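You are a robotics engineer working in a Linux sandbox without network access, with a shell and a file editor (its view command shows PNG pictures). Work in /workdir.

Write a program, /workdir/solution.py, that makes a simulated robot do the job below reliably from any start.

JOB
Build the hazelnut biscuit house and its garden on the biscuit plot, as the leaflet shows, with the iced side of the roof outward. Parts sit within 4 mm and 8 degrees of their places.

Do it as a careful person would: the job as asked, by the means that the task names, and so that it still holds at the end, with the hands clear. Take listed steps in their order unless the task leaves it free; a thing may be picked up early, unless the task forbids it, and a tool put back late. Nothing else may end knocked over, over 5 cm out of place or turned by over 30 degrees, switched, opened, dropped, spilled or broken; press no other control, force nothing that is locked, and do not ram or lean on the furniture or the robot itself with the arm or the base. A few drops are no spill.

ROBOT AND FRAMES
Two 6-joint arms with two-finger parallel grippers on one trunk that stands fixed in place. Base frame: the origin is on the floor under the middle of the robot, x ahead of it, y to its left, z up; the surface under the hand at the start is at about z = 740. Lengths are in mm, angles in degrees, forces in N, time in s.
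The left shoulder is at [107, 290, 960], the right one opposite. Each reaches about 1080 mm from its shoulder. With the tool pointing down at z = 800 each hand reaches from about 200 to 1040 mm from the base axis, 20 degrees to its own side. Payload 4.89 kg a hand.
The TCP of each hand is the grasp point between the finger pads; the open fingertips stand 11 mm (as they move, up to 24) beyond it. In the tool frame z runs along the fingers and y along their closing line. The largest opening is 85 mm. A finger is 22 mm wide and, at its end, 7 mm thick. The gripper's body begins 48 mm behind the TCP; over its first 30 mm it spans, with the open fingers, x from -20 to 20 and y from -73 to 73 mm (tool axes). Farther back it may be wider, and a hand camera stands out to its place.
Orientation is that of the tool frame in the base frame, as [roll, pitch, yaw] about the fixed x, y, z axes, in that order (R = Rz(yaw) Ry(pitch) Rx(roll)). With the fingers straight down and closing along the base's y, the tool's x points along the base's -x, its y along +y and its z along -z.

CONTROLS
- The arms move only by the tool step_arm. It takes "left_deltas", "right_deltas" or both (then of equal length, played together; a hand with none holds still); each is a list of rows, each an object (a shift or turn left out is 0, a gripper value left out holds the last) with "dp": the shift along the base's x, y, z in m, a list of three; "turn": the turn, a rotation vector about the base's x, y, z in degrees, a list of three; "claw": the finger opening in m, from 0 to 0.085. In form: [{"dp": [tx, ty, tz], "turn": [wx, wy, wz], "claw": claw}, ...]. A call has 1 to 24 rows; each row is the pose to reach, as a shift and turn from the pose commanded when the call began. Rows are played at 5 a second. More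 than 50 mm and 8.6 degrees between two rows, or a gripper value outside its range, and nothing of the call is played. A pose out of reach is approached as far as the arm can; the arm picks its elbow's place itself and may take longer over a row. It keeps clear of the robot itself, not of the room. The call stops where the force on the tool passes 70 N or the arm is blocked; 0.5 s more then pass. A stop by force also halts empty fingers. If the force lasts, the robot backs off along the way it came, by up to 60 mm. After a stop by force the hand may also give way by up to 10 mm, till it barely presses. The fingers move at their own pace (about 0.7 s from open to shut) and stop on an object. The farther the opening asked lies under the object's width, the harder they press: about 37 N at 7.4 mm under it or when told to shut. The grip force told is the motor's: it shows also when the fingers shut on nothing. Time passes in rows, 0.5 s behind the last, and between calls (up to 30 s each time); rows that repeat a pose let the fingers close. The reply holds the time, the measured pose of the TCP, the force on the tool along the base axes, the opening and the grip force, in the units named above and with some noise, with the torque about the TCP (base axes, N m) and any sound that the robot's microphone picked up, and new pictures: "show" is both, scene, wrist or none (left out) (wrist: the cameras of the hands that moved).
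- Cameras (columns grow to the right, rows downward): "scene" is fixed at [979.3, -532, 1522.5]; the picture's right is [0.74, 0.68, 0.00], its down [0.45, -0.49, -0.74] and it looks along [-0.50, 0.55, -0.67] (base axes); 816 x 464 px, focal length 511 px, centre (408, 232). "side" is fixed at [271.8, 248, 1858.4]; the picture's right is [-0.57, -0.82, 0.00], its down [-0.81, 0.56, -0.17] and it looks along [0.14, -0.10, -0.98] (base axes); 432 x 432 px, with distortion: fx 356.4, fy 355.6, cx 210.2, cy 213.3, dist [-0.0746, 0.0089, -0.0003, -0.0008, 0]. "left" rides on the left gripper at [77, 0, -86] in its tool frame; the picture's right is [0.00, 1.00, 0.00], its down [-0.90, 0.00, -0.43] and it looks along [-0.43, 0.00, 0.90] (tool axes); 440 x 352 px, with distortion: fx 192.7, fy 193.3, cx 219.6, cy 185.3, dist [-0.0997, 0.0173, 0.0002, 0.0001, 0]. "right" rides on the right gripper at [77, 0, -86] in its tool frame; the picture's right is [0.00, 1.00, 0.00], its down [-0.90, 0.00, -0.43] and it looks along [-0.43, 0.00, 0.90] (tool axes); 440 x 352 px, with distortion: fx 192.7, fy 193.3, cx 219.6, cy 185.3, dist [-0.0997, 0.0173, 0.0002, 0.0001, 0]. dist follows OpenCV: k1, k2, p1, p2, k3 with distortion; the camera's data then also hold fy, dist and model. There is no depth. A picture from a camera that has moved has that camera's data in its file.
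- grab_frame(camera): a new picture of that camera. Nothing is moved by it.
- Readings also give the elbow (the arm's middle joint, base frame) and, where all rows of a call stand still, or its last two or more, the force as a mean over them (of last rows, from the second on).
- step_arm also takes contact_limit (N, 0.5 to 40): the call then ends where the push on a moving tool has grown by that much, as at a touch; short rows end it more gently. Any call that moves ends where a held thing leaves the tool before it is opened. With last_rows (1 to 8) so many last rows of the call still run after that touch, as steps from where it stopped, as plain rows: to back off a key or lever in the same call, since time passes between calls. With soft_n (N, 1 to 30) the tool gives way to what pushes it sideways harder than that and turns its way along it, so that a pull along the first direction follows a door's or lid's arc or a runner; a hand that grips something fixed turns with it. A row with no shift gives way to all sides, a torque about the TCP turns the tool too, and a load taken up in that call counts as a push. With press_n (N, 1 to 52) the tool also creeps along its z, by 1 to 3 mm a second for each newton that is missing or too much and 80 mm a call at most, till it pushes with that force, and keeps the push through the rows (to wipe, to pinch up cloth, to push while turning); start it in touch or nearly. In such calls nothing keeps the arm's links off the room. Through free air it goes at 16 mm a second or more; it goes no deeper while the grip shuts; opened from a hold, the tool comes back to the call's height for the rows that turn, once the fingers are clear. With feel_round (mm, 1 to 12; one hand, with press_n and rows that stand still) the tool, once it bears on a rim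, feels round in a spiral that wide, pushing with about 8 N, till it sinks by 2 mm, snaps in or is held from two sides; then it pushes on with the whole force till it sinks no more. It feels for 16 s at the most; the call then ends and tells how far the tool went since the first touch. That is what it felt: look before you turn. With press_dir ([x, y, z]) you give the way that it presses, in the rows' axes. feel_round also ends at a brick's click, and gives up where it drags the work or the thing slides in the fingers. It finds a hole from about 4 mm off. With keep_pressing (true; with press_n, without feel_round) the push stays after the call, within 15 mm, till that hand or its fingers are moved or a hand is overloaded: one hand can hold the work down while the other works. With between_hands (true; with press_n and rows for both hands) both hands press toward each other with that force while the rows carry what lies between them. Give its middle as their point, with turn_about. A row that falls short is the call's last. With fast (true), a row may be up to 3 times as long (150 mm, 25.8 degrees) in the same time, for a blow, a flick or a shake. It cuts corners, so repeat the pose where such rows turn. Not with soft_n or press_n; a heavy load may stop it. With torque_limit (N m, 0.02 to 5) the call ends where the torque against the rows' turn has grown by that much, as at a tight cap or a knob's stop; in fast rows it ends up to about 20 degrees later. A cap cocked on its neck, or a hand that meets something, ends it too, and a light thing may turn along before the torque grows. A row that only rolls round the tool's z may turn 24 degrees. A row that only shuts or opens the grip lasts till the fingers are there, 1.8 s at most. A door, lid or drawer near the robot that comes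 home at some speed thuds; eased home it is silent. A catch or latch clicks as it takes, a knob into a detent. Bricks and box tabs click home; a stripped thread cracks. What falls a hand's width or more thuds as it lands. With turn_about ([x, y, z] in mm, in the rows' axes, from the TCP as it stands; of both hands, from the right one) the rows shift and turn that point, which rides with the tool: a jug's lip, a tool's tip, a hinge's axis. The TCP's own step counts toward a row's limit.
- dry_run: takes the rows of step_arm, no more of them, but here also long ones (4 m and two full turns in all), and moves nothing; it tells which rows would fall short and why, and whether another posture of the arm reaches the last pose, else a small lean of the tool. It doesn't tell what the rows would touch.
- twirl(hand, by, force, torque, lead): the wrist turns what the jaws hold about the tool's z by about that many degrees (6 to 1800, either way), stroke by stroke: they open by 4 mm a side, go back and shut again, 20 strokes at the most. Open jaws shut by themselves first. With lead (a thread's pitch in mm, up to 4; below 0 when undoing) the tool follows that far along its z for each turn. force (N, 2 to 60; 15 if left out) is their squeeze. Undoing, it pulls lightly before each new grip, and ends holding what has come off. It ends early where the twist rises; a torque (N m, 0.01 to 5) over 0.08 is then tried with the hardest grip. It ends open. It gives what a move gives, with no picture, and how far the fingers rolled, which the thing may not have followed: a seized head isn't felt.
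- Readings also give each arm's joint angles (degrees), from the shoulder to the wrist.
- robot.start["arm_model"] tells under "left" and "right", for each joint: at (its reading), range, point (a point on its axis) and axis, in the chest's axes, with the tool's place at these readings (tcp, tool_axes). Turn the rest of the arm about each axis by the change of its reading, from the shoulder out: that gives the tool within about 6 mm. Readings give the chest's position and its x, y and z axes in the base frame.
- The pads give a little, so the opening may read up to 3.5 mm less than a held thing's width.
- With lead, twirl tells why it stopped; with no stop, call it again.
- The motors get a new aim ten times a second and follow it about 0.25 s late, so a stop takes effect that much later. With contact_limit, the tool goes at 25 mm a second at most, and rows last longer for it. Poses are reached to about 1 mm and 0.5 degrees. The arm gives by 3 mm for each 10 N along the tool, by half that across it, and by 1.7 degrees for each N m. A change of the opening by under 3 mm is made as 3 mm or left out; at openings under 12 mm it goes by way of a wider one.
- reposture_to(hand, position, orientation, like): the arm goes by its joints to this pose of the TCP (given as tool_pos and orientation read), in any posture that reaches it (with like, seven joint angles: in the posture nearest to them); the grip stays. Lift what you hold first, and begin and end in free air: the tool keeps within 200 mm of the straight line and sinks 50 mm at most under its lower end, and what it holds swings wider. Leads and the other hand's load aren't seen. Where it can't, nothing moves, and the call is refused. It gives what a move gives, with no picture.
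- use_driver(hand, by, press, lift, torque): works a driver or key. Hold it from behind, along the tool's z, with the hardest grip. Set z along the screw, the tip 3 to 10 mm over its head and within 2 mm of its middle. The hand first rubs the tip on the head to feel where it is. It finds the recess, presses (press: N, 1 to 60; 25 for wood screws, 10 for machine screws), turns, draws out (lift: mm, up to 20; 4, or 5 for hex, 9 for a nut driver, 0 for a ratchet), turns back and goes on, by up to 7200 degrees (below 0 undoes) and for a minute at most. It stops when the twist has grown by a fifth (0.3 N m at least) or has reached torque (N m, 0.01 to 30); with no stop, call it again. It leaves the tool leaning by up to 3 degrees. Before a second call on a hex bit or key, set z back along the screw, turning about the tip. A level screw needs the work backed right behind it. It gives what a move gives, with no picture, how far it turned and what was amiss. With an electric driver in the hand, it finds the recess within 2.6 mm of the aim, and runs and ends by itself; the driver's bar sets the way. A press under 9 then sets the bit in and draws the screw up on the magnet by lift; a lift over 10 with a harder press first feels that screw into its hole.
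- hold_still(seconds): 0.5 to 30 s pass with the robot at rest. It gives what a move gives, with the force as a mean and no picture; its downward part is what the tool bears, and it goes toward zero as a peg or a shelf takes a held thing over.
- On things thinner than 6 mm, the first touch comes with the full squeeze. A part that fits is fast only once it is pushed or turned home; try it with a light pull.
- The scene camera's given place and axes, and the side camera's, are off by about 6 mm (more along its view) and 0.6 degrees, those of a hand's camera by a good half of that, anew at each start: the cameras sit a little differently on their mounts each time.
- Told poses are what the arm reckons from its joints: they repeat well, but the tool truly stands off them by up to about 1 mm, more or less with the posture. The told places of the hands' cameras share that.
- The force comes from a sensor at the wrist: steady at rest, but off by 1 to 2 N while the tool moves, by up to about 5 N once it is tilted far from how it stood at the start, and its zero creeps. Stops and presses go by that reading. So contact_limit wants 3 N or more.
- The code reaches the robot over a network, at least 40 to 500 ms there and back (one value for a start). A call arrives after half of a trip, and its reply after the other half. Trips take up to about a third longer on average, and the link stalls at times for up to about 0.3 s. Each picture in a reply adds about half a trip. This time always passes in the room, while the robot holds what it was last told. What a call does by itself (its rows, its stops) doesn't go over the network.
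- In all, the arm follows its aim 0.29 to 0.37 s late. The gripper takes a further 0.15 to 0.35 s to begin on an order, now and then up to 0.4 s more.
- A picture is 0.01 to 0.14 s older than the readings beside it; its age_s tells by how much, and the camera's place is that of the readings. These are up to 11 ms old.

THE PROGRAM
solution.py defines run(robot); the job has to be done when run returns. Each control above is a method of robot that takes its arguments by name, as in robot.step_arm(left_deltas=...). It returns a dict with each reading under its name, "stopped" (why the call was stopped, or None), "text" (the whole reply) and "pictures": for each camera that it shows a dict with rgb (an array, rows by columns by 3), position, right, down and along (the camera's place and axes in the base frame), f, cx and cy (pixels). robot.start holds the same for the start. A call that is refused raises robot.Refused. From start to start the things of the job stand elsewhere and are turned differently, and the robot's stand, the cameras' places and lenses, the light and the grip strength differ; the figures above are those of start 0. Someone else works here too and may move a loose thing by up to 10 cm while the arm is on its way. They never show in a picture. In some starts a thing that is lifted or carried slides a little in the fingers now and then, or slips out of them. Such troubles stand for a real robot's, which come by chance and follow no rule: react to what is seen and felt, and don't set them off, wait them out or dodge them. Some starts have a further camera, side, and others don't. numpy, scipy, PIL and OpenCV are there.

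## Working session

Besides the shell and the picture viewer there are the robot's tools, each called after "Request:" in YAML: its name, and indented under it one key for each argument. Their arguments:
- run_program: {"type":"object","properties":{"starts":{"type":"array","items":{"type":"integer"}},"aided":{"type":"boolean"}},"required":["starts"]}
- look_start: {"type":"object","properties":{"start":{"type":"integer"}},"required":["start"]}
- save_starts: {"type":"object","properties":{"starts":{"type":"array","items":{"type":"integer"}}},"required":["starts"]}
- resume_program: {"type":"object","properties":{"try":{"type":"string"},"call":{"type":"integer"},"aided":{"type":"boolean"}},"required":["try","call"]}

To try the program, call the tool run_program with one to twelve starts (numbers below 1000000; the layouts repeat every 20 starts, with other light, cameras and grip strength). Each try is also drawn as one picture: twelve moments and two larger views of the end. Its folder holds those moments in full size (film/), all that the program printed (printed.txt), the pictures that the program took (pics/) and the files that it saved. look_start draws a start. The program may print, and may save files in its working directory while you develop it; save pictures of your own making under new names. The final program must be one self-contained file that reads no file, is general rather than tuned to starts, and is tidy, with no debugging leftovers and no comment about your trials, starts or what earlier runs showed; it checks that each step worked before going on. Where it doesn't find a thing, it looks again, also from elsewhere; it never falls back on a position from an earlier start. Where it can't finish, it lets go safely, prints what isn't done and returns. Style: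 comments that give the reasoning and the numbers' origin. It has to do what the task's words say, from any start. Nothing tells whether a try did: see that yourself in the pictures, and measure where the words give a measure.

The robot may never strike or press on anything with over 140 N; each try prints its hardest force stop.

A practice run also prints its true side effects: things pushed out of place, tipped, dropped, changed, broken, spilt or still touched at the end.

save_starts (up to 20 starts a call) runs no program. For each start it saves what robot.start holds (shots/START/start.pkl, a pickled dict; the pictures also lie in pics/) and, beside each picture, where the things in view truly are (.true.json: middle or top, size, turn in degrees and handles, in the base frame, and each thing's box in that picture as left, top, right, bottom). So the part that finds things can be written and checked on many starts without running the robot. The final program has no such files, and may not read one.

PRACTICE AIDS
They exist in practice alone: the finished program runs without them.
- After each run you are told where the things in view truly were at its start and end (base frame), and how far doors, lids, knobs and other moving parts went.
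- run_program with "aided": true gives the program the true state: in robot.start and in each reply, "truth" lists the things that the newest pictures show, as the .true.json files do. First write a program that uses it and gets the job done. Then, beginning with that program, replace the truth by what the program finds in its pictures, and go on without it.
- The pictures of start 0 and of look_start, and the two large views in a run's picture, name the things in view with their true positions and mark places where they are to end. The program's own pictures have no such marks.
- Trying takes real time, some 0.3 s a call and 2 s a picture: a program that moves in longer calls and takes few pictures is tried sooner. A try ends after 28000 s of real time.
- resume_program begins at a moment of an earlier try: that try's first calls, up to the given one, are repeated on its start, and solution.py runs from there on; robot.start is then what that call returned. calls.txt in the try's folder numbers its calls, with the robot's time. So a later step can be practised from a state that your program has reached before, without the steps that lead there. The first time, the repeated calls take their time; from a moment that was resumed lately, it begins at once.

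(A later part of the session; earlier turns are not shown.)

```bash
cd /workdir/dev/parts; cat 10_geo.py 20_see.py
```

```text
import collections
import functools
import itertools

import cv2
import numpy as np
from scipy.ndimage import maximum_filter
from scipy.spatial.distance import cdist
from scipy.spatial.transform import Rotation

# ----------------------------------------------------------------------------- frames

UP = np.array([0, 0, 1.0])


def frame(position=(0, 0, 0), axes=None):
    pose = np.eye(4)
    pose[:3, 3] = position
    if axes is not None:
        pose[:3, :3] = axes
    return pose


def shift(x=0.0, y=0.0, z=0.0):
    return frame((x, y, z))


def turn(x=0.0, y=0.0, z=0.0):
    """The frame of a rotation vector in degrees."""
    return frame(axes=cv2.Rodrigues(np.radians([x, y, z]).astype(float))[0])


def nudge(step):
    """The frame of a six-vector: shift, then rotation vector."""
    return shift(*step[:3]) @ turn(*step[3:])


def inverse(pose):
    return frame(-pose[:3, 3] @ pose[:3, :3], pose[:3, :3].T)


def carry(pose, points):
    return np.asarray(points, float) @ pose[:3, :3].T + pose[:3, 3]


def between(start, goal):
    """Shift and rotation vector, along the outer axes, that take one pose to another."""
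    spin = Rotation.from_matrix(goal[:3, :3] @ start[:3, :3].T).as_rotvec(degrees=True)
    return goal[:3, 3] - start[:3, 3], spin


def moved(pose, by, spin=(0, 0, 0)):
    return frame(pose[:3, 3] + by, turn(*spin)[:3, :3] @ pose[:3, :3])


def levelled(pose, height):
    return shift(*pose[:2, 3], height) @ turn(z=np.degrees(np.arctan2(pose[1, 0], pose[0, 0])))


def unit(vectors):
    return vectors / np.maximum(np.linalg.norm(vectors, axis=-1, keepdims=True), 1e-9)


def grid(*axes):
    return np.stack(np.meshgrid(*axes, indexing="ij"), -1).reshape(-1, len(axes)).astype(float)


def span(limit, step):
    count = int(round(limit / step))
    return np.arange(-count, count + 1) * step


def lookup(image, points):
    """Bilinear samples of an image at (column, row) points of any shape."""
    flat = np.asarray(points, np.float32).reshape(-1, 2)
    padded = np.vstack([flat, np.zeros((1024 - len(flat) % 1024, 2), np.float32)])
    values = cv2.remap(image, padded.reshape(-1, 1024, 2), None, cv2.INTER_LINEAR,
                       borderMode=cv2.BORDER_REPLICATE)
    return values.reshape(len(padded), -1)[:len(flat)].reshape(points.shape[:-1] + image.shape[2:])


# ----------------------------------------------------------------------------- shapes

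PANEL = np.array([[1, 0, 0], [0, 0, -1], [0, 1, 0]], float)    # outline in x-z, thickness along y


class Shape:
    """A prism: an outline with holes, drawn out from `low` to `high`."""

    MARGIN = 40

    def __init__(self, loops, low, high, colour=None, axes=np.eye(3), pitch=3.0):
        self.colour, self.low, self.high, self.axes = colour, low, high, axes
        self.loops = []
        for index, loop in enumerate(loops):
            loop = np.array(loop, float)
            anticlockwise = cv2.contourArea(loop.astype(np.float32), True) > 0
            self.loops.append(loop if anticlockwise == (index == 0) else loop[::-1])
        self.starts = np.vstack(self.loops)
        self.sides = np.vstack([np.roll(loop, -1, 0) - loop for loop in self.loops])
        self.least = np.append(self.starts.min(0), low)
        self.most = np.append(self.starts.max(0), high)
        self.centre = axes @ (self.least + self.most) / 2
        self.radius = np.linalg.norm(self.most - self.least) / 2
        self._make_field()
        self._make_edges(pitch)

    def _make_field(self):
        """Signed distance to the outline, in half millimetre cells."""
        self.corner = self.least[:2] - self.MARGIN
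        size = np.ceil((self.most[:2] + self.MARGIN - self.corner) * 2).astype(int)
        mask = np.zeros(size[::-1], np.uint8)
        cv2.fillPoly(mask, [np.round((loop - self.corner) * 32).astype(np.int32) for loop in self.loops],
                     1, shift=4)
        outside, inside = (cv2.distanceTransform(m, cv2.DIST_L2, 5) for m in (1 - mask, mask))
        self.field = np.where(mask > 0, 1 - inside, outside).astype(np.float32) / 2

    def _make_edges(self, pitch):
        """Points along all edges, each with its direction and the normals of its two faces."""
        def stations(length):
            count = max(1, round(length / pitch))
            return (np.arange(count) + 0.5) / count

        up, rows = np.array([0, 0, 1.0]), []
        for loop in self.loops:
            sides = np.roll(loop, -1, 0) - loop
            normals = unit(np.c_[sides[:, 1], -sides[:, 0], np.zeros(len(loop))])
            for start, side, normal, before in zip(loop, sides, normals, np.roll(normals, 1, 0)):
                for share in stations(np.linalg.norm(side)):
                    for height, face in ((self.low, -up), (self.high, up)):
                        rows.append([[*(start + share * side), height], unit(np.append(side, 0)), face, normal])
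                if np.cross(before, normal)[2] > 0.05:
                    for share in stations(self.high - self.low):
                        rows.append([[*start, self.low + share * (self.high - self.low)], up, before, normal])
        self.points, self.tangents, self.normals_a, self.normals_b = np.swapaxes(rows, 0, 1) @ self.axes.T
        flat = grid(*(a + stations(b - a) * (b - a) for a, b in zip(self.least[:2], self.most[:2])))
        flat = flat[self.outline_distance(flat) < -1]
        levels = self.low + stations((self.high - self.low) / 2.5) * (self.high - self.low)
        self.core = np.vstack([np.c_[flat, np.full(len(flat), z)] for z in levels]) @ self.axes.T

    def outline_distance(self, flat):
        return lookup(self.field, (flat - self.corner) * 2)

    def distance(self, points):
        """Signed distance to the solid; it levels off at MARGIN."""
        local = points @ self.axes
        across = self.outline_distance(local[..., :2])
        along = np.maximum(self.low - local[..., 2], local[..., 2] - self.high)
        return (np.hypot(np.maximum(across, 0), np.maximum(along, 0))
                + np.minimum(np.maximum(across, along), 0))

    def ray_hits(self, origin, rays):
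        """How far each ray runs till it meets the solid, inf where it misses."""
        origin, rays = origin @ self.axes, rays @ self.axes
        depth = np.full(len(rays), np.inf)
        with np.errstate(divide="ignore", invalid="ignore"):
            a, b = ((bound - origin)[:, None] / rays.T.copy() for bound in (self.least, self.most))
            enter, leave = np.minimum(a, b), np.maximum(a, b)
            near = np.flatnonzero(np.maximum(enter.max(0), 0) < leave.min(0))
            if not len(near):
                return depth
            rays, enter, leave = rays[near, :2], enter[2, near], leave[2, near]
            on_cap = self.outline_distance(origin[:2] + np.clip(enter, -1e4, 1e4)[:, None] * rays) < 0
            gap = self.starts - origin[:2]
            skew = rays[:, :1] * self.sides[:, 1] - rays[:, 1:] * self.sides[:, 0]
            run = (gap[:, 0] * self.sides[:, 1] - gap[:, 1] * self.sides[:, 0]) / skew
            share = (gap[:, 0] * rays[:, 1:] - gap[:, 1] * rays[:, :1]) / skew
            on_side = (share >= 0) & (share <= 1) & (run >= np.maximum(enter, 0)[:, None]) & (run <= leave[:, None])
        depth[near] = np.where(on_cap & (enter > 0), enter, np.where(on_side, run, np.inf).min(1))
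        return depth


def box(x, y, width, height):
    return [(x + a * width / 2, y + b * height / 2) for a, b in ((-1, -1), (1, -1), (1, 1), (-1, 1))]


def arc(x, y, radius, degrees):
    return [(x + radius * np.cos(a), y + radius * np.sin(a)) for a in np.radians(degrees)]


def ring(x, y, radius, corners=16):
    return arc(x, y, radius, (np.arange(corners) + 0.5) * 360 / corners)


def panel(right_half, colour, holes=()):
    """A symmetric biscuit panel, 7 mm thick, from the right half of its outline."""
    left_half = [(-x, z) for x, z in right_half[::-1] if x > 0]
    return Shape([list(right_half) + left_half, *holes], -3.5, 3.5, colour, PANEL)


def ball(radius, colour):
    """A sphere's edge points, about a prism that it encloses."""
    shape = Shape([ring(0, 0, 0.7 * radius)], -0.7 * radius, 0.7 * radius, colour)
    normals, others = unit(np.random.default_rng(0).normal(size=(2, 160, 3)))
    shape.points, shape.tangents = radius * normals, unit(np.cross(normals, others))
    aside = 0.25 * np.cross(shape.tangents, normals)
    shape.normals_a, shape.normals_b = unit(normals + aside), unit(normals - aside)
    return shape


def tab(half):
    return [(half - 2, -9), (half, -7), (half, 0)]


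# Sizes as measured in rectified hand camera pictures.  A part's z = 0 is the level at which
# it stands on the biscuit (for the roof its middle, for a crown the foot's level).
GABLE = [(41.9, 0), (43.9, 2), (43.9, 34), (52.1, 34), (52.1, 2), (54.1, 0), (64, 0), (64, 56), (40.6, 79.4),
         (47.7, 86.5), (47.7, 89.3), (40.3, 96.7), (37.5, 96.7), (30.4, 89.6), (0, 120)]
ARCH = np.linspace(0, 75, 6)
SHAPES = {
    "wall": panel(tab(30) + [(62, 0), (62, 65), (52.1, 65), (50.1, 63), (50.1, 33.5), (41.9, 33.5), (41.9, 63),
                             (39.9, 65)], "orange"),
    "doorway gable": panel([(0, 47)] + arc(0, 33, 14, ARCH[::-1]) + [(14, 0)] + GABLE, "orange"),
    "window gable": panel(GABLE, "orange", [ring(0, 64.5, 12.5, 12)]),
    "door": panel(tab(10) + [(14, 0)] + arc(0, 31, 14, ARCH) + [(0, 45)], "dark"),
    "roof": panel([(68, -48.5), (68, 48.5)], "dark", [box(x, 0, 8.8, 16) for x in (-46, 46)]),
    "foot": panel(tab(13) + [(26, 0), (26, 3), (17, 21.5), (21, 21.5), (11.5, 46), (6, 46), (4, 44), (4, 23)],
                  "green"),
    "crown": panel([(4, 24), (4, 2), (6, 0), (26, 0), (26, 3), (17.5, 22), (21.5, 22), (12, 46), (15, 46),
                    (2, 76)], "green"),
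    "fence": panel(tab(20) + [(30, 0), (30, 25), (22.5, 32), (15, 25), (7.5, 32), (0, 25)], "orange"),
    "post": Shape([ring(0, 0, 6)], -9, 47, "golden"),
    "roll": Shape([ring(0, 0, 6)], -64, 64, "golden"),
    "chimney": Shape([box(0, 0, 18, 18)], -9, 121, "pale"),
}
STICK, BALL = Shape([ring(0, 0, 6)], -9, 36, "golden"), ball(6, "orange")
SLOTS = [(-48, 15, 8, 61), (48, 15, 8, 61), (-112, 60, 27, 8), (112, 60, 27, 8), (32, 100, 19, 19),
         (-132, -35, 8, 41), (132, -35, 8, 41), (-85, -100, 41, 8), (85, -100, 41, 8), (-20, -51, 8, 21)]
BISCUIT = Shape([box(0, 0, 300, 240)] + [box(*slot) for slot in SLOTS]
                + [ring(x, -100, 7, 8) for x in (-26, 26)], -10, 0, "biscuit", pitch=4.0)
BOARD = Shape([box(0, 0, 320, 260)], -20, -10, pitch=8.0)


class Body:
    def __init__(self, kind, shape, pose):
        self.kind, self.shape, self.pose = kind, shape, pose

    def at(self, pose):
        return Body(self.kind, self.shape, pose)

    @property
    def centre(self):
        return carry(self.pose, self.shape.centre)

    def distance(self, points):
        return self.shape.distance(carry(inverse(self.pose), points))


def part(kind, pose):
    return Body(kind, SHAPES[kind], pose)


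def pieces(bodies):
    """The bodies as a camera sees them: a gate post is a stick with a ball on it."""
    return [piece for body in bodies for piece in (
        [Body("stick", STICK, body.pose), Body("ball", BALL, body.pose @ shift(z=41))]
        if body.kind == "post" else [body])]


def first_hits(bodies, origin, rays):
    """For each ray the distance to the nearest body, and that body's index (-1 for none)."""
    depths = np.full((len(bodies) + 1, len(rays)), 1e9)
    for body, depth in zip(bodies, depths[1:]):
        sight = body.centre - origin
        near = np.flatnonzero((rays @ sight) ** 2 > sight @ sight - body.shape.radius ** 2)
        if len(near):
            back = inverse(body.pose)
            depth[near] = body.shape.ray_hits(carry(back, origin), rays[near] @ back[:3, :3].T)
    return depths.min(0), depths.argmin(0) - 1


# ----------------------------------------------------------------------------- the gripper

def gripper_boxes(opening):
    """The hand as boxes (least corner, most corner) in the tool frame.

    The jaws swing on links, so the tips come 13 mm forward as they shut.  The widths were
    measured in pictures of one hand taken by the other.
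    """
    half, tip = opening / 2, fingertip(opening)
    boxes = [((-20, -45, -75), (20, 45, -48)), ((-38, -42, -150), (38, 42, -75)),
             ((-57, -18, -122), (-30, 18, -83)), ((38, -22, -116), (100, 22, -83))]
    knuckle = min(half + 31, 68)
    for x, inner, outer, back, front in (
            (11, half, half + 7, 38, 0), (7.5, half, half + 14, 40, 6),
            (15, half + 4, half + 22, 47, 38), (16, half + 4, knuckle + 3, 58, 44),
            (19, 6, (knuckle + 70) / 2 + 3, 72, 58), (19.5, 6, 68, 100, 72)):
        for a, b in ((inner, outer), (-outer, -inner)):
            boxes.append(((-x, a, tip - back), (x, b, tip - front)))
    return np.array(boxes, float)


@functools.lru_cache(None)
def gripper_shapes(opening):
    return [Shape([box(*(least + most)[:2] / 2, *(most - least)[:2])], least[2], most[2], pitch=6.0)
            for least, most in gripper_boxes(opening)]


def fingertip(opening):
    """How far the tips stand beyond the TCP: 11 mm open, 24.5 mm shut, along the links' arc."""
    return float(np.interp(opening, [0, 12, 30, 50, 70, 85], [24.5, 24.5, 23.3, 20.5, 15.8, 11]))


# ----------------------------------------------------------------------------- pictures

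class View:
    """A picture with its camera; `mount` is the correction found for the camera's told pose."""

    def __init__(self, picture, mount=np.eye(4), hands=(), tint=(0.0, 0.0)):
        self.rgb = np.asarray(picture["rgb"], np.float32)
        self.told = frame(picture["position"], np.array([picture[k] for k in ("right", "down", "along")], float).T)
        self.mount, self.tint = mount, tint
        self.focal = np.array([picture["f"], picture.get("fy", picture["f"])], float)
        self.middle = np.array([picture["cx"], picture["cy"]], float)
        self.distortion = np.array(picture.get("dist", [0] * 5), float)
        self.maps = {}
        self.clear = self._mask(hands)

    @property
    def pose(self):
        return self.told @ self.mount

    def project(self, points, camera=None):
        local = carry(inverse(self.pose if camera is None else camera), points)
        flat = np.clip(local[..., :2] / np.maximum(local[..., 2:], 1e-3), -3, 3)
        x, y = flat[..., 0], flat[..., 1]
        r2 = x * x + y * y
        k1, k2, p1, p2, _ = self.distortion
        skew = np.stack([2 * p1 * x * y + p2 * (r2 + 2 * x * x), p1 * (r2 + 2 * y * y) + 2 * p2 * x * y], -1)
        near = np.minimum(r2, 3.0)                  # the lens model holds only inside the picture
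        return (flat * (1 + k1 * near + k2 * near * near)[..., None] + skew) * self.focal + self.middle

    def trace(self, bodies):
        """For every second pixel, the distance to the body that it should show and that body's index."""
        rows, columns = (np.arange(0, size, 2) for size in self.clear.shape)
        pixels = np.ascontiguousarray(grid(rows, columns)[:, None, ::-1])
        lens = np.array([[self.focal[0], 0, self.middle[0]], [0, self.focal[1], self.middle[1]], [0, 0, 1]])
        flat = cv2.undistortPoints(pixels, lens, self.distortion)[:, 0]
        rays = unit(np.c_[flat, np.ones(len(flat))]) @ self.pose[:3, :3].T
        return (a.reshape(len(rows), -1) for a in first_hits(bodies, self.pose[:3, 3], rays))

    def hues(self):
        """Log red/green, log blue/green and log brightness, each about 0 on the table's wood."""
        logs = np.log(cv2.GaussianBlur(self.rgb, (0, 0), 0.6) + 8)
        green = logs[..., 1]
        return (logs[..., 0] - green - 0.125 - self.tint[0], logs[..., 2] - green + 0.24 - self.tint[1],
                green - np.percentile(green[self.clear > 0], 70))

    def likeness(self, colour):
        """For each pixel, from 0 to 1, how well it fits a kind of biscuit.

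        All the wood lies on the line red = -blue / 2, lit or shaded.  Orange and chocolate
        lie 0.12 and 0.17 to its red side, green far to the other, and the golden rods are
        0.24 less blue than the table.  The pale wafer differs from wood in brightness alone.
        """
        if not self.maps:
            red, blue, light = self.hues()
            off_wood = red + blue / 2

            def ramp(value, zero, one):
                return np.clip((value - zero) / (one - zero), 0, 1)

            self.maps = {
                "biscuit": ramp(light, -1.3, 0.0),
                "orange": ramp(off_wood, 0.02, 0.09) * ramp(red, 0.07, 0.19) * ramp(blue, 0.0, -0.12),
                "dark": ramp(off_wood, 0.03, 0.11) * ramp(blue, -0.12, -0.02) * ramp(light, -0.1, -0.5),
                "green": ramp(off_wood, -0.12, -0.36),
                "golden": ramp(blue, -0.08, -0.24) * ramp(off_wood, 0.1, 0.03) * ramp(red, -0.1, -0.02)
                          * ramp(light, -1.0, -0.6),
                "pale": ramp(light, -0.6, 0.3) * ramp(blue, -0.14, -0.06)}
            # White lines of icing, 2 mm wide, belong to the biscuit on both sides of them.
            white = cv2.dilate(ramp(blue, 0.0, 0.08) * ramp(light, -0.8, -0.45), np.ones((3, 3)))
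            white = np.maximum(white, ramp(abs(off_wood), 0.04, 0.08))
            for name in ("orange", "dark", "green"):
                closed = cv2.morphologyEx(self.maps[name], cv2.MORPH_CLOSE, np.ones((7, 7)))
                self.maps[name] = np.maximum(self.maps[name], np.minimum(closed, white))
        return self.maps[colour]

    def paper(self):
        """1 on the leaflet, whose print has all the parts' colours: large white patches with what they enclose."""
        _, blue, light = self.hues()
        white = cv2.dilate(np.uint8((blue > 0.11) & (light > -0.6) & (self.clear > 0)), np.ones((5, 5)))
        mask = np.zeros_like(self.clear)
        for patch in cv2.findContours(white, cv2.RETR_EXTERNAL, cv2.CHAIN_APPROX_SIMPLE)[0]:
            if min(cv2.minAreaRect(patch)[1]) > 40:     # twice as wide as the chimney in a close view
                cv2.fillPoly(mask, [patch], 1)
        return mask

    def edginess(self):
        """For each pixel, from 0 to 1, how near it lies to a sharp step in colour."""
        smooth = cv2.GaussianBlur(self.rgb, (0, 0), 1.0)
        slope = np.linalg.norm(np.concatenate(np.gradient(smooth, axis=(0, 1)), 2), axis=2)
        return cv2.GaussianBlur(np.clip((slope - 3) / 6, 0, 1), (0, 0), 1.0)

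    def _mask(self, hands):
        """1 where the picture shows the room, 0 on the hands and on the rim."""
        mask = np.zeros(self.rgb.shape[:2], np.uint8)
        for tool, opening in hands:
            for least, most in np.delete(gripper_boxes(opening), [1, 2, 3], 0):     # those lie behind the camera
                corners = self.project(carry(tool, grid(*zip(least, most))))
                cv2.fillConvexPoly(mask, cv2.convexHull(np.round(corners).astype(np.int32)), 1)
        mask[[0, -1]] = mask[:, [0, -1]] = 1
        return 1 - cv2.dilate(mask, np.ones((7, 7), np.uint8)).astype(np.float32)
```

```bash
cd /workdir/dev/parts; cat 25_fit.py 30_world.py 40_arm.py
```

```text
FAINT = ("golden", "pale")      # too like the plot or the wood to go by colour alone: any edge counts


class Outline:
    """The edge points of a body that a view shows, in the body's frame.

    A part counts with its silhouette only, since its faces differ little in shade; the
    plot counts with all rims of its top, since its slots are dark from every side.
    """

    def __init__(self, view, body, others):
        shape, eye = body.shape, view.pose[:3, 3]
        sight = carry(inverse(body.pose), eye) - shape.points
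        is_plot = shape is BISCUIT
        if is_plot:
            keep, outward = shape.normals_a[:, 2] > 0.5, shape.normals_b
        else:
            keep = (shape.normals_a * sight).sum(1) * (shape.normals_b * sight).sum(1) < 0
            outward = shape.normals_a + shape.normals_b
        points, tangents, outward, sight = (a[keep] for a in (shape.points, shape.tangents, outward, sight))
        aside = unit(np.cross(tangents, sight))
        aside *= np.sign((aside * outward).sum(1))[:, None]
        depth = np.linalg.norm(sight, axis=1)
        aside *= depth[:, None] / view.focal[0]                     # about one pixel

        pixels = view.project(carry(body.pose, points))
        along = view.project(carry(body.pose, points + tangents)) - pixels
        normals = unit(along[:, ::-1] * [1, -1])
        normals *= np.sign(((view.project(carry(body.pose, points + aside)) - pixels) * normals).sum(1))[:, None]
        keep = lookup(view.clear, pixels) > 0.9

        bodies = [Body("board", BOARD, body.pose) if is_plot else body] + others
        hues = np.array([b.shape.colour for b in bodies] + [None], object)
        inner_depth, _ = first_hits(others, eye, unit(carry(body.pose, points - aside) - eye))
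        outer_depth, outer = first_hits(bodies, eye, unit(carry(body.pose, points + 2 * aside) - eye))
        keep &= np.minimum(inner_depth, outer_depth) > depth - 2
        if is_plot:                                 # only against the dark board is a rim sharp
            keep &= np.array([b.shape is BOARD for b in bodies] + [False])[outer]
        else:
            # The shadows between the racks' rails look like biscuit, so edges there are left out.
            keep &= (hues[outer] != shape.colour) & (hues[outer] != "rail")
        self.view, self.body = view, body
        self.points, self.normals = points[keep], normals[keep]
        # Points crowd on foreshortened edges; under 3 pixels apart they tell the same.
        self.weights = np.minimum(np.linalg.norm(along[keep], axis=1), 1.0)

    def contrast(self, poses):
        """For each pose of the body, how much more the inside is like it than the outside."""
        likeness = self.view.likeness(self.body.shape.colour)
        pixels = self.view.project(self.points @ np.swapaxes(poses[:, :3, :3], 1, 2) + poses[:, None, :3, 3])
        step = 1.5 * self.normals
        score = lookup(likeness, pixels - step) - lookup(likeness, pixels + step)
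        if self.body.shape.colour in FAINT:
            jump = lookup(self.view.rgb, pixels - step) - lookup(self.view.rgb, pixels + step)
            score = score / 2 + np.minimum(np.linalg.norm(jump, axis=-1) / 80, 0.5)
        return score @ self.weights

    def find(self, pixels, reach):
        """The edge next to each pixel, along its normal, and whether there is one."""
        steps = span(reach + 2, 0.5)
        spots = pixels[:, None] + self.normals[:, None] * steps[:, None]
        sideways = self.normals[:, None, ::-1] * [1, -1]
        colours = sum(lookup(self.view.rgb, spots + k * sideways) for k in (-0.7, 0, 0.7)) / 3
        like = lookup(self.view.likeness(self.body.shape.colour), spots)
        strength = np.linalg.norm(colours[:, 2:] + np.roll(colours, -1, 1)[:, 2:]
                                  - colours[:, :-2] - np.roll(colours, 1, 1)[:, :-2], axis=2)[:, 2:-2] / 3
        before, here, after = strength[:, :-2], strength[:, 1:-1], strength[:, 2:]
        falls = (like[:, :-6] - like[:, 6:])[:, 1:-1]
        if self.body.shape.colour in FAINT:
            falls = np.maximum(falls, 0) + 0.3
        merit = ((here >= before) & (here > after) & (here > 5) & (falls > 0.15)) * falls * np.sqrt(here)
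        merit = merit * np.exp(-0.5 * (steps[4:-4] / reach) ** 2)
        rows, best = np.arange(len(pixels)), merit.argmax(1)
        a, b, c = before[rows, best], here[rows, best], after[rows, best]
        offset = steps[4:-4][best] + 0.25 * np.clip((a - c) / np.minimum(a - 2 * b + c, -1e-6), -1, 1)
        return pixels + self.normals * offset[:, None], merit[rows, best] > 0


class Fit:
    """Moves a rigid group of bodies till their edges lie on those in the views."""

    def __init__(self, views, bodies, others=(), about=None):
        self.views, self.first = views, pieces(bodies)
        self.others = pieces([b for b in others if b not in bodies])
        self.about = frame(bodies[0].centre, bodies[0].pose[:3, :3]) if about is None else about
        self.step = np.zeros(12)                    # of the group about `about`, of the camera
        self.support = self.seen = 0.0

    def change(self, step=None):
        return self.about @ nudge((self.step if step is None else step)[:6]) @ inverse(self.about)

    @property
    def pose(self):
        return self.change() @ self.first[0].pose

    def outlines(self):
        bodies = [b.at(self.change() @ b.pose) for b in self.first]
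        return [(old, Outline(view, new, [b for b in bodies if b is not new] + self.others))
                for view in self.views for old, new in zip(self.first, bodies)]

    def search(self, *ranges):
        """Tries every step of a grid (six lists of values) and takes the best."""
        steps = self.step[:6] + grid(*ranges)
        changes = np.tile(np.eye(4), (len(steps), 1, 1))
        changes[:, :3, :3] = Rotation.from_rotvec(steps[:, 3:], degrees=True).as_matrix()
        changes[:, :3, 3] = steps[:, :3]
        changes = self.about @ changes @ inverse(self.about)
        scores = sum(outline.contrast(changes @ body.pose) for body, outline in self.outlines())
        self.step[:6] = steps[np.argmax(scores)]
        return self

    def refine(self, spread, reaches=(3, 2, 1.5), mount=(0,) * 6):
        """Robust least squares; `spread` is how far each of the six steps may be off, 0 holds it.

        Afterwards `seen` is the length of outline in view, in points, and `support` the share
        of it that has an edge within a pixel.
        """
        spread = np.array([*spread, *mount], float)
        free, prior = np.flatnonzero(spread), self.step.copy()
        for reach in reaches:
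            outlines = [(body, outline) for body, outline in self.outlines() if len(outline.points)]
            if not outlines:
                self.support = self.seen = 0.0
                return self

            def pixels(step):
                change, camera = self.change(step), nudge(step[6:])
                return [o.view.project(carry(change @ body.pose, o.points), o.view.pose @ camera)
                        for body, o in outlines]

            edges, found = (np.concatenate(a) for a in zip(
                *(o.find(p, reach) for (_, o), p in zip(outlines, pixels(self.step)))))
            normals, weights = (np.concatenate(a) for a in zip(*((o.normals, o.weights) for _, o in outlines)))

            def misses(step):
                return ((np.concatenate(pixels(step)) - edges) * normals).sum(1)

            miss = misses(self.step)
            slopes = np.array([(misses(self.step + 0.05 * np.eye(12)[k]) - miss) / 0.05 for k in free])
            slopes, update = slopes.reshape(len(free), len(miss)), np.zeros(len(free))
            for scale in np.array([1.0, 0.6, 0.4, 0.3, 0.25]) * reach:
                # Neighbouring points share their errors, so each counts as good to one pixel only.
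                trust = slopes * weights * found / (1 + ((miss + update @ slopes) / scale) ** 2) ** 2
                stiffness = 1 / spread[free] ** 2
                update = np.linalg.solve(trust @ slopes.T + np.diag(stiffness),
                                         stiffness * (prior - self.step)[free] - trust @ miss)
            self.step[free] += update
            self.seen = weights.sum()
            self.support = weights @ (found & (abs(miss + update @ slopes) < 1.0)) / self.seen
        return self


# ----------------------------------------------------------------------------- the kit

def rails(x, y, length):
    return [Shape([box(x + side * 7, y, 5, length)], 0, 8, "rail", pitch=5.0) for side in (-1, 1)]


def in_row(x, y, z):
    return shift(x, y, z) @ turn(z=-90)


# A rack's frame lies on its floor, 8 mm over the table, with x across its rows.  Each rack
# is listed as the parts that it is packed with and the wood that it is made of.
RACKS = [
    ([("wall", in_row(-127.5, 0, 9)), ("wall", in_row(-76.5, 0, 9)),
      ("roof", in_row(-25.5, 0, 48.5)), ("roof", in_row(25.5, 0, 48.5)),
      ("doorway gable", in_row(76.5, 0, 0)), ("window gable", in_row(127.5, 0, 0)),
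      ("chimney", in_row(100, -100, 9))],
     [Shape([box(0, -24, 306, 212)], -8, 0, pitch=8.0), Shape([ring(100, -100, 18, 8)], 0, 10, "rail", pitch=5.0)]
     + [rail for x in np.arange(-127.5, 128, 51) for rail in rails(x, 0, 140)]),
    ([("roll", shift(-127.5, -30, 16) @ turn(90)), ("door", in_row(-76.5, -30, 9)),
      ("post", in_row(-127.5, 80, 9)), ("post", in_row(-76.5, 80, 9))]
     + [(kind, in_row(x, y, z)) for y in (-50, 50)
        for kind, x, z in (("fence", -25.5, 9), ("fence", 25.5, 9), ("foot", 76.5, 9), ("crown", 127.5, 0))],
     [Shape([box(0, 0, 306, 218)], -8, 0, pitch=8.0)] + rails(-76.5, -30, 60)
     + [Shape([ring(x, 80, 12, 8)], 0, 10, "rail", pitch=5.0) for x in (-127.5, -76.5)]
     + [Shape([box(-127.5, y, 20, 8)], 0, 14, "rail", pitch=5.0) for y in (-65, 5)]
     + [rail for x in np.arange(-25.5, 128, 51) for rail in rails(x, 0, 200)])]


# ----------------------------------------------------------------------------- finding things

def sweep(views, pattern, height, area, headings, count=4):
    """The best poses of a pattern that stands level at a height, over all places and headings.

    The pattern is a list of (colour, points, weight).  Each colour's likeness is mapped onto
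    level grids, so that the score of all places at once is a sum of shifted slices.
    """
    cell, pad = 4.0, 56
    xs, ys = (np.arange(low - pad * cell, high + pad * cell, cell) for low, high in area)
    flat, layers = grid(xs, ys), {}

    def layer(colour, level):
        if (colour, level) not in layers:
            total, seen = 0.0, 0.0
            for view in views:
                pixels = view.project(np.c_[flat, np.full(len(flat), height + level)])
                clear = lookup(view.clear, pixels)
                total, seen = total + clear * lookup(view.likeness(colour), pixels), seen + clear
            unseen = 0.8 if colour == "biscuit" else 0.0       # the wood is nearly as bright
            mean = (total + 0.05 * unseen) / (seen + 0.05)
            layers[colour, level] = cv2.blur(mean.reshape(len(xs), len(ys)).astype(np.float32), (2, 2))
        return layers[colour, level]

    best = np.full((len(xs) - 2 * pad, len(ys) - 2 * pad), -np.inf, np.float32)
    heading = np.zeros_like(best)
    for yaw in headings:
        score = np.zeros_like(best)
        for colour, points, weight in pattern:
            total = np.zeros_like(best)
            for x, y, z in carry(turn(z=yaw), points):
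                i, j = pad + round(x / cell + 0.5), pad + round(y / cell + 0.5)
                total += layer(colour, 8 * round(z / 8))[i:i + best.shape[0], j:j + best.shape[1]]
            score += total * (weight / len(points))
        heading[score > best] = yaw
        best = np.maximum(best, score)
    peaks = np.argwhere(best == maximum_filter(best, 11))
    peaks = peaks[np.argsort(-best[tuple(peaks.T)])][:count]
    return [shift(xs[pad + i], ys[pad + j], height) @ turn(z=heading[i, j]) for i, j in peaks]


def thinned(points, count):
    return points[np.random.default_rng(0).permutation(len(points))[:count]]


def plot_pattern():
    """Dark in the slots and on the board's rim, bright beside them."""
    flat = grid(span(168, 2), span(138, 2))
    edge = BISCUIT.outline_distance(flat)
    inside = (abs(flat) < (148, 118)).all(1)
    points = np.c_[flat, np.zeros(len(flat))]
    return [("biscuit", thinned(points[(edge > 2) & inside], 40), -1.0),
            ("biscuit", thinned(points[(abs(edge - 4) < 2) & ~inside], 50), -1.0),
            ("biscuit", thinned(points[abs(edge + 8) < 2], 70), 2.0)]


def parts_pattern(bodies):
    """Each colour where the parts have it, and not in the air over and around them."""
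    pattern, bodies = [], pieces(bodies)
    for colour in sorted({body.shape.colour for body in bodies} - set(FAINT)):
        own = [body for body in bodies if body.shape.colour == colour]
        points = np.vstack([thinned(carry(body.pose, body.shape.core), 16) for body in own])
        around = np.vstack([points + (x, y, 0) for x in (-60, 0, 60) for y in (-60, 0, 60)])
        around = around[(np.min([body.distance(around) for body in own], 0) > 35)
                        & (np.linalg.norm(around[:, :2], axis=1) < 215)]
        pattern += [(colour, points, 1.0), (colour, thinned(around, 30), -0.5)]
    return pattern


def locate(views, bodies, pattern, height, near=None):
    """Where a level group of bodies, given in its own frame, stands: (pose, support)."""
    if near is None:                                # all that the arms reach
        area, headings, flips = ((260, 900), (-640, 640)), span(180, 3), (0, 180)
    else:
        area, flips = [(c - 130, c + 130) for c in near[:2, 3]], (0,)
        headings = np.degrees(np.arctan2(near[1, 0], near[0, 0])) + span(45, 3)
    results = []
    for guess in sweep(views, pattern, height, area, headings):
        for start in (guess @ turn(z=flip) for flip in flips):
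            fit = Fit(views, [b.at(start @ b.pose) for b in bodies], about=start)
            fit.search(span(12, 3), span(12, 3), [0], [0], [0], span(4.5, 1.5))
            fit.refine((5, 5, 2, 0, 0, 2), (3, 2))
            results.append((fit.change() @ start, fit.support * min(1.0, fit.seen / 150)))
    pose, support = max(results, key=lambda result: result[1])
    return levelled(pose, height), support


# ----------------------------------------------------------------------------- the arms

DOWN = frame(axes=np.diag([-1.0, 1.0, -1.0]))
CAMERA = frame((77, 0, -86), np.array([[0, 1, 0], [-0.9026, 0, -0.4306], [-0.4306, 0, 0.9026]]).T)
ROW_TIME = 0.2
TURN_SPEED = 40.0       # degrees a second, just under the 8.6 that a row may turn


class Trouble(Exception):
    """A step went wrong in a way that looking and trying again may mend."""


class Astray(Trouble):
    """A part is no longer where it was believed to be; `body` is that belief."""

    def __init__(self, why, body):
        super().__init__(why)
        self.body = body


def stance_poses(stances):
    """Tool poses of stances: place, lean (a level rotation vector) and heading."""
    stances = np.atleast_2d(stances)
    zero = np.zeros(len(stances))
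    spin = (Rotation.from_rotvec(np.c_[stances[:, 3:5], zero], degrees=True)
            * Rotation.from_rotvec(np.c_[zero, zero, stances[:, 5]], degrees=True))
    poses = np.tile(np.eye(4), (len(stances), 1, 1))
    poses[:, :3, :3], poses[:, :3, 3] = spin.as_matrix() @ DOWN[:3, :3], stances[:, :3]
    return poses


def paced(stances, speed):
    """Rows along a line of stances: easing in and out, and slow at bends, which the arm would cut."""
    def lengths(line):
        steps = np.diff(line, axis=0)
        spin = np.linalg.norm(steps[:, 3:5], axis=1) + abs(steps[:, 5])
        return steps, np.maximum(np.linalg.norm(steps[:, :3], axis=1), spin * speed / TURN_SPEED)

    def resampled(line, marks, at):
        return np.array([np.interp(at, marks, column) for column in line.T]).T

    stances = np.asarray(stances, float)
    run = np.append(0, np.cumsum(lengths(stances)[1] + 1e-6))
    dense = resampled(stances, run, np.linspace(0, run[-1], int(run[-1] / 3) + 3))
    steps, length = lengths(dense)
    heading = steps[:, :3] / np.maximum(length, 1e-6)[:, None]
    bend = np.linalg.norm(np.diff(heading, axis=0), axis=1)
    limit = np.minimum(speed, np.r_[30, 60 / np.maximum(bend, 1e-3), 30])
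    run = np.append(0, np.cumsum(length))
    limit = np.sqrt(np.min(limit[None] ** 2 + 2 * 500 * abs(run[:, None] - run[None]), axis=1))
    time = np.append(0, np.cumsum(2 * length / (limit[1:] + limit[:-1]) + 1e-9))
    return list(stance_poses(resampled(dense, time, np.linspace(0, time[-1], int(time[-1] / ROW_TIME) + 2)[1:])))


class Hand:
    """One arm with its gripper and camera.  All moves are reckoned from the measured pose."""

    def __init__(self, robot, side, readings):
        self.robot, self.side, self.readings = robot, side, readings
        self.sign = 1 if side == "left" else -1
        self.mount, self.tint = np.eye(4), np.zeros(2)
        self.load = None                            # the held part, posed in the tool frame
        self.home, self.firmness = None, 0.0        # the pose at which it was gripped, and the squeeze then
        model = robot.start["arm_model"][side]
        self.real = [k for k, axis in enumerate(model["axis"]) if any(axis)]
        self.at, self.ranges, self.pivots, self.axes = (
            np.array(model[key], float)[self.real] for key in ("at", "range", "point", "axis"))
        self.chest = frame(readings["chest position"], np.array(readings["chest axes"], float).T)
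        self.tool = frame(model["tcp"], np.array(model["tool_axes"], float).T)

    @property
    def pose(self):
        axes = Rotation.from_euler("xyz", self.readings[self.side + "_orientation"], degrees=True).as_matrix()
        return frame(self.readings[self.side + "_tool_pos"], axes)

    @property
    def opening(self):
        return self.readings[self.side + "_gripper_width"]

    @property
    def squeeze(self):
        return self.readings[self.side + "_gripper_force"]

    @property
    def joints(self):
        return np.array(self.readings[self.side + "_joint angles"], float)[self.real]

    def chain(self, joints):
        """The tool's pose, and a point on each joint's axis with that axis."""
        pose, pivots, axes = self.chest, [], []
        for pivot, axis, angle in zip(self.pivots, self.axes, joints - self.at):
            pivots.append(carry(pose, pivot))
            axes.append(pose[:3, :3] @ axis)
            spin = turn(*(axis * angle))
            pose = pose @ frame(pivot - spin[:3, :3] @ pivot, spin[:3, :3])
        return pose @ self.tool, np.array(pivots), np.array(axes)

    def solve(self, pose):
        """Joint angles for a pose in the start's posture, or None if they come near a limit."""
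        joints = self.at.copy()
        for _ in range(30):
            tool, pivots, axes = self.chain(joints)
            spin = cv2.Rodrigues(pose[:3, :3] @ tool[:3, :3].T)[0].ravel()
            miss = np.append((pose[:3, 3] - tool[:3, 3]) / 300, spin)
            if abs(miss).max() < 0.004:
                joints[5] = (joints[5] + 180) % 360 - 180
                inside = (joints > self.ranges[:, 0] + 2.5).all() and (joints < self.ranges[:, 1] - 2.5).all()
                # The arm is unsteady with the elbow stretched or the wrist's axes in line.
                return joints if inside and joints[2] > 10 and 22 < abs(joints[4]) < 158 else None
            slopes = np.hstack([np.cross(axes, tool[:3, 3] - pivots) / 300, axes]).T
            step = np.degrees(np.linalg.solve(slopes.T @ slopes + 1e-3 * np.eye(6), slopes.T @ miss))
            joints = joints + step / max(1.0, abs(step[:5]).max() / 25, abs(step[5]) / 60)
        return None

    def strain(self, *poses):
        """0 for poses in easy reach, more as the elbow stretches or the last joint nears its stop."""
        joints = [self.solve(pose) for pose in poses]
        if any(angles is None for angles in joints):
            return np.inf
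        return max(max(40 - angles[2], 0) / 4 + max(abs(angles[5]) - 150, 0) / 4 for angles in joints)

    def links(self, joints):
        """Points along the arm from the elbow to the gripper; the links are about 50 mm in radius."""
        tool, pivots, _ = self.chain(joints)
        corners = [*pivots[2:5], pivots[5] - 100 * tool[:3, 2], pivots[5]]
        return np.vstack([np.linspace(a, b, int(np.linalg.norm(b - a) / 35) + 2)
                          for a, b in zip(corners, corners[1:])])

    def bodies(self, pose=None):
        """The hand and what it holds."""
        pose = self.pose if pose is None else pose
        held = [] if self.load is None else [self.load.at(pose @ self.load.pose)]
        return held + [Body("hand", shape, pose) for shape in gripper_shapes(round(self.opening))]

    def stance(self, pose=None):
        """A pose as a stance, its heading counted so that the last joint stays off its stop."""
        joints = self.joints if pose is None else self.solve(pose)
        if joints is None:
            raise Trouble("out of reach")
        pose = self.pose if pose is None else pose
        axis = np.cross([0, 0, 1], -pose[:3, 2])
        lean = unit(axis) * np.degrees(np.arctan2(np.linalg.norm(axis), -pose[2, 2]))
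        level = turn(*-lean) @ pose @ DOWN
        heading, near = np.degrees(np.arctan2(level[1, 0], level[0, 0])), self.sign * (joints[5] - joints[0])
        return np.r_[pose[:3, 3], lean[:2], near + (heading - near + 180) % 360 - 180]

    @property
    def held(self):
        return self.load.at(self.pose @ self.load.pose)

    @property
    def depth(self):
        """How far the held part reaches up between the fingers."""
        points = carry(self.load.pose, self.load.shape.points)
        return fingertip(self.opening) - points[abs(points[:, 0]) < 14, 2].min(initial=20.0)

    def rows(self, poses, claw=None):
        steps = [between(self.pose, pose) for pose in poses]
        grip = {} if claw is None else {"claw": min(float(claw), 85.0) / 1000}
        return {self.side + "_deltas": [{"dp": (by / 1000).tolist(), "turn": spin.tolist(), **grip}
                                        for by, spin in steps]}

    def gets_through(self, poses):
        """Whether the robot would take these poses without meeting itself."""
        poses = [poses[round(k)] for k in np.linspace(0, len(poses) - 1, min(len(poses), 24))]
        return "fall short" not in self.robot.dry_run(**self.rows(poses))["text"]

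    def follow(self, poses, claw=None, **options):
        """Plays rows; False if a touch or an overload ended them."""
        for first in range(0, len(poses), 24):
            try:
                self.readings.update(self.robot.step_arm(**self.rows(poses[first:first + 24], claw), **options))
            except self.robot.Refused as refusal:
                raise Trouble(f"a move was refused ({refusal})") from refusal
            stopped = self.readings["stopped"]
            if self.load is not None and ("left the tool" in str(stopped) or self.squeeze < (self.firmness - 1) / 5):
                body, self.load = self.held, None
                raise Astray(f"the {body.kind} slipped out of the fingers", body)
            if stopped:
                return False
        return True

    def along(self, stances, speed, claw=None):
        rows = paced(stances, speed)
        if not self.follow(rows + rows[-1:], claw):
            done = np.argmin([np.linalg.norm(np.hstack(between(self.pose, row))) for row in rows])
            self.follow(rows[:done][::-1][:8])
            raise Trouble("the arm was stopped on its way")
        if np.linalg.norm(between(self.pose, rows[-1])[0]) > 6:
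            raise Trouble("the arm fell short")

    def straight(self, *poses, speed=100.0, claw=None):
        self.along([self.stance()] + [self.stance(pose) for pose in poses], speed, claw)

    def feel(self, *legs, limit=4.0):
        """Goes straight to each (pose, speed) till it touches something; True if it got through untouched.

        A stop takes 0.3 s and the arm pushes back with 3.3 N a millimetre, so each 10 mm/s
        may add 10 N to the limit.
        """
        rows = [self.pose]
        for goal, speed in legs:
            start = rows[-1]
            by, spin = between(start, goal)
            count = int(max(np.linalg.norm(by) / (speed * ROW_TIME), np.linalg.norm(spin) / 2)) + 1
            rows += [moved(start, by * k / count, spin * k / count) for k in range(1, count + 1)]
        return self.follow(rows[1:], contact_limit=limit)

    def fingers(self, claw):
        self.load = None
        for _ in range(3):                          # a part that the pads touch and lose ends the call early
            if self.follow([self.pose] * 2, claw):
                return

    def view(self, picture=None):
        picture = picture or self.robot.grab_frame(camera=self.side)["pictures"][self.side]
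        return View(picture, self.mount, [(self.pose, self.opening)], self.tint)


def viewpoint(target, distance, heading=0.0, lean=(0, 0), above=18.0):
    """The tool pose that has a target in the clear upper part of its camera's picture."""
    pose = stance_poses([0, 0, 0, *lean, heading])[0]
    sight = carry(pose @ CAMERA @ turn(above), [0, 0, distance])
    return moved(pose, np.asarray(target) - sight)
```

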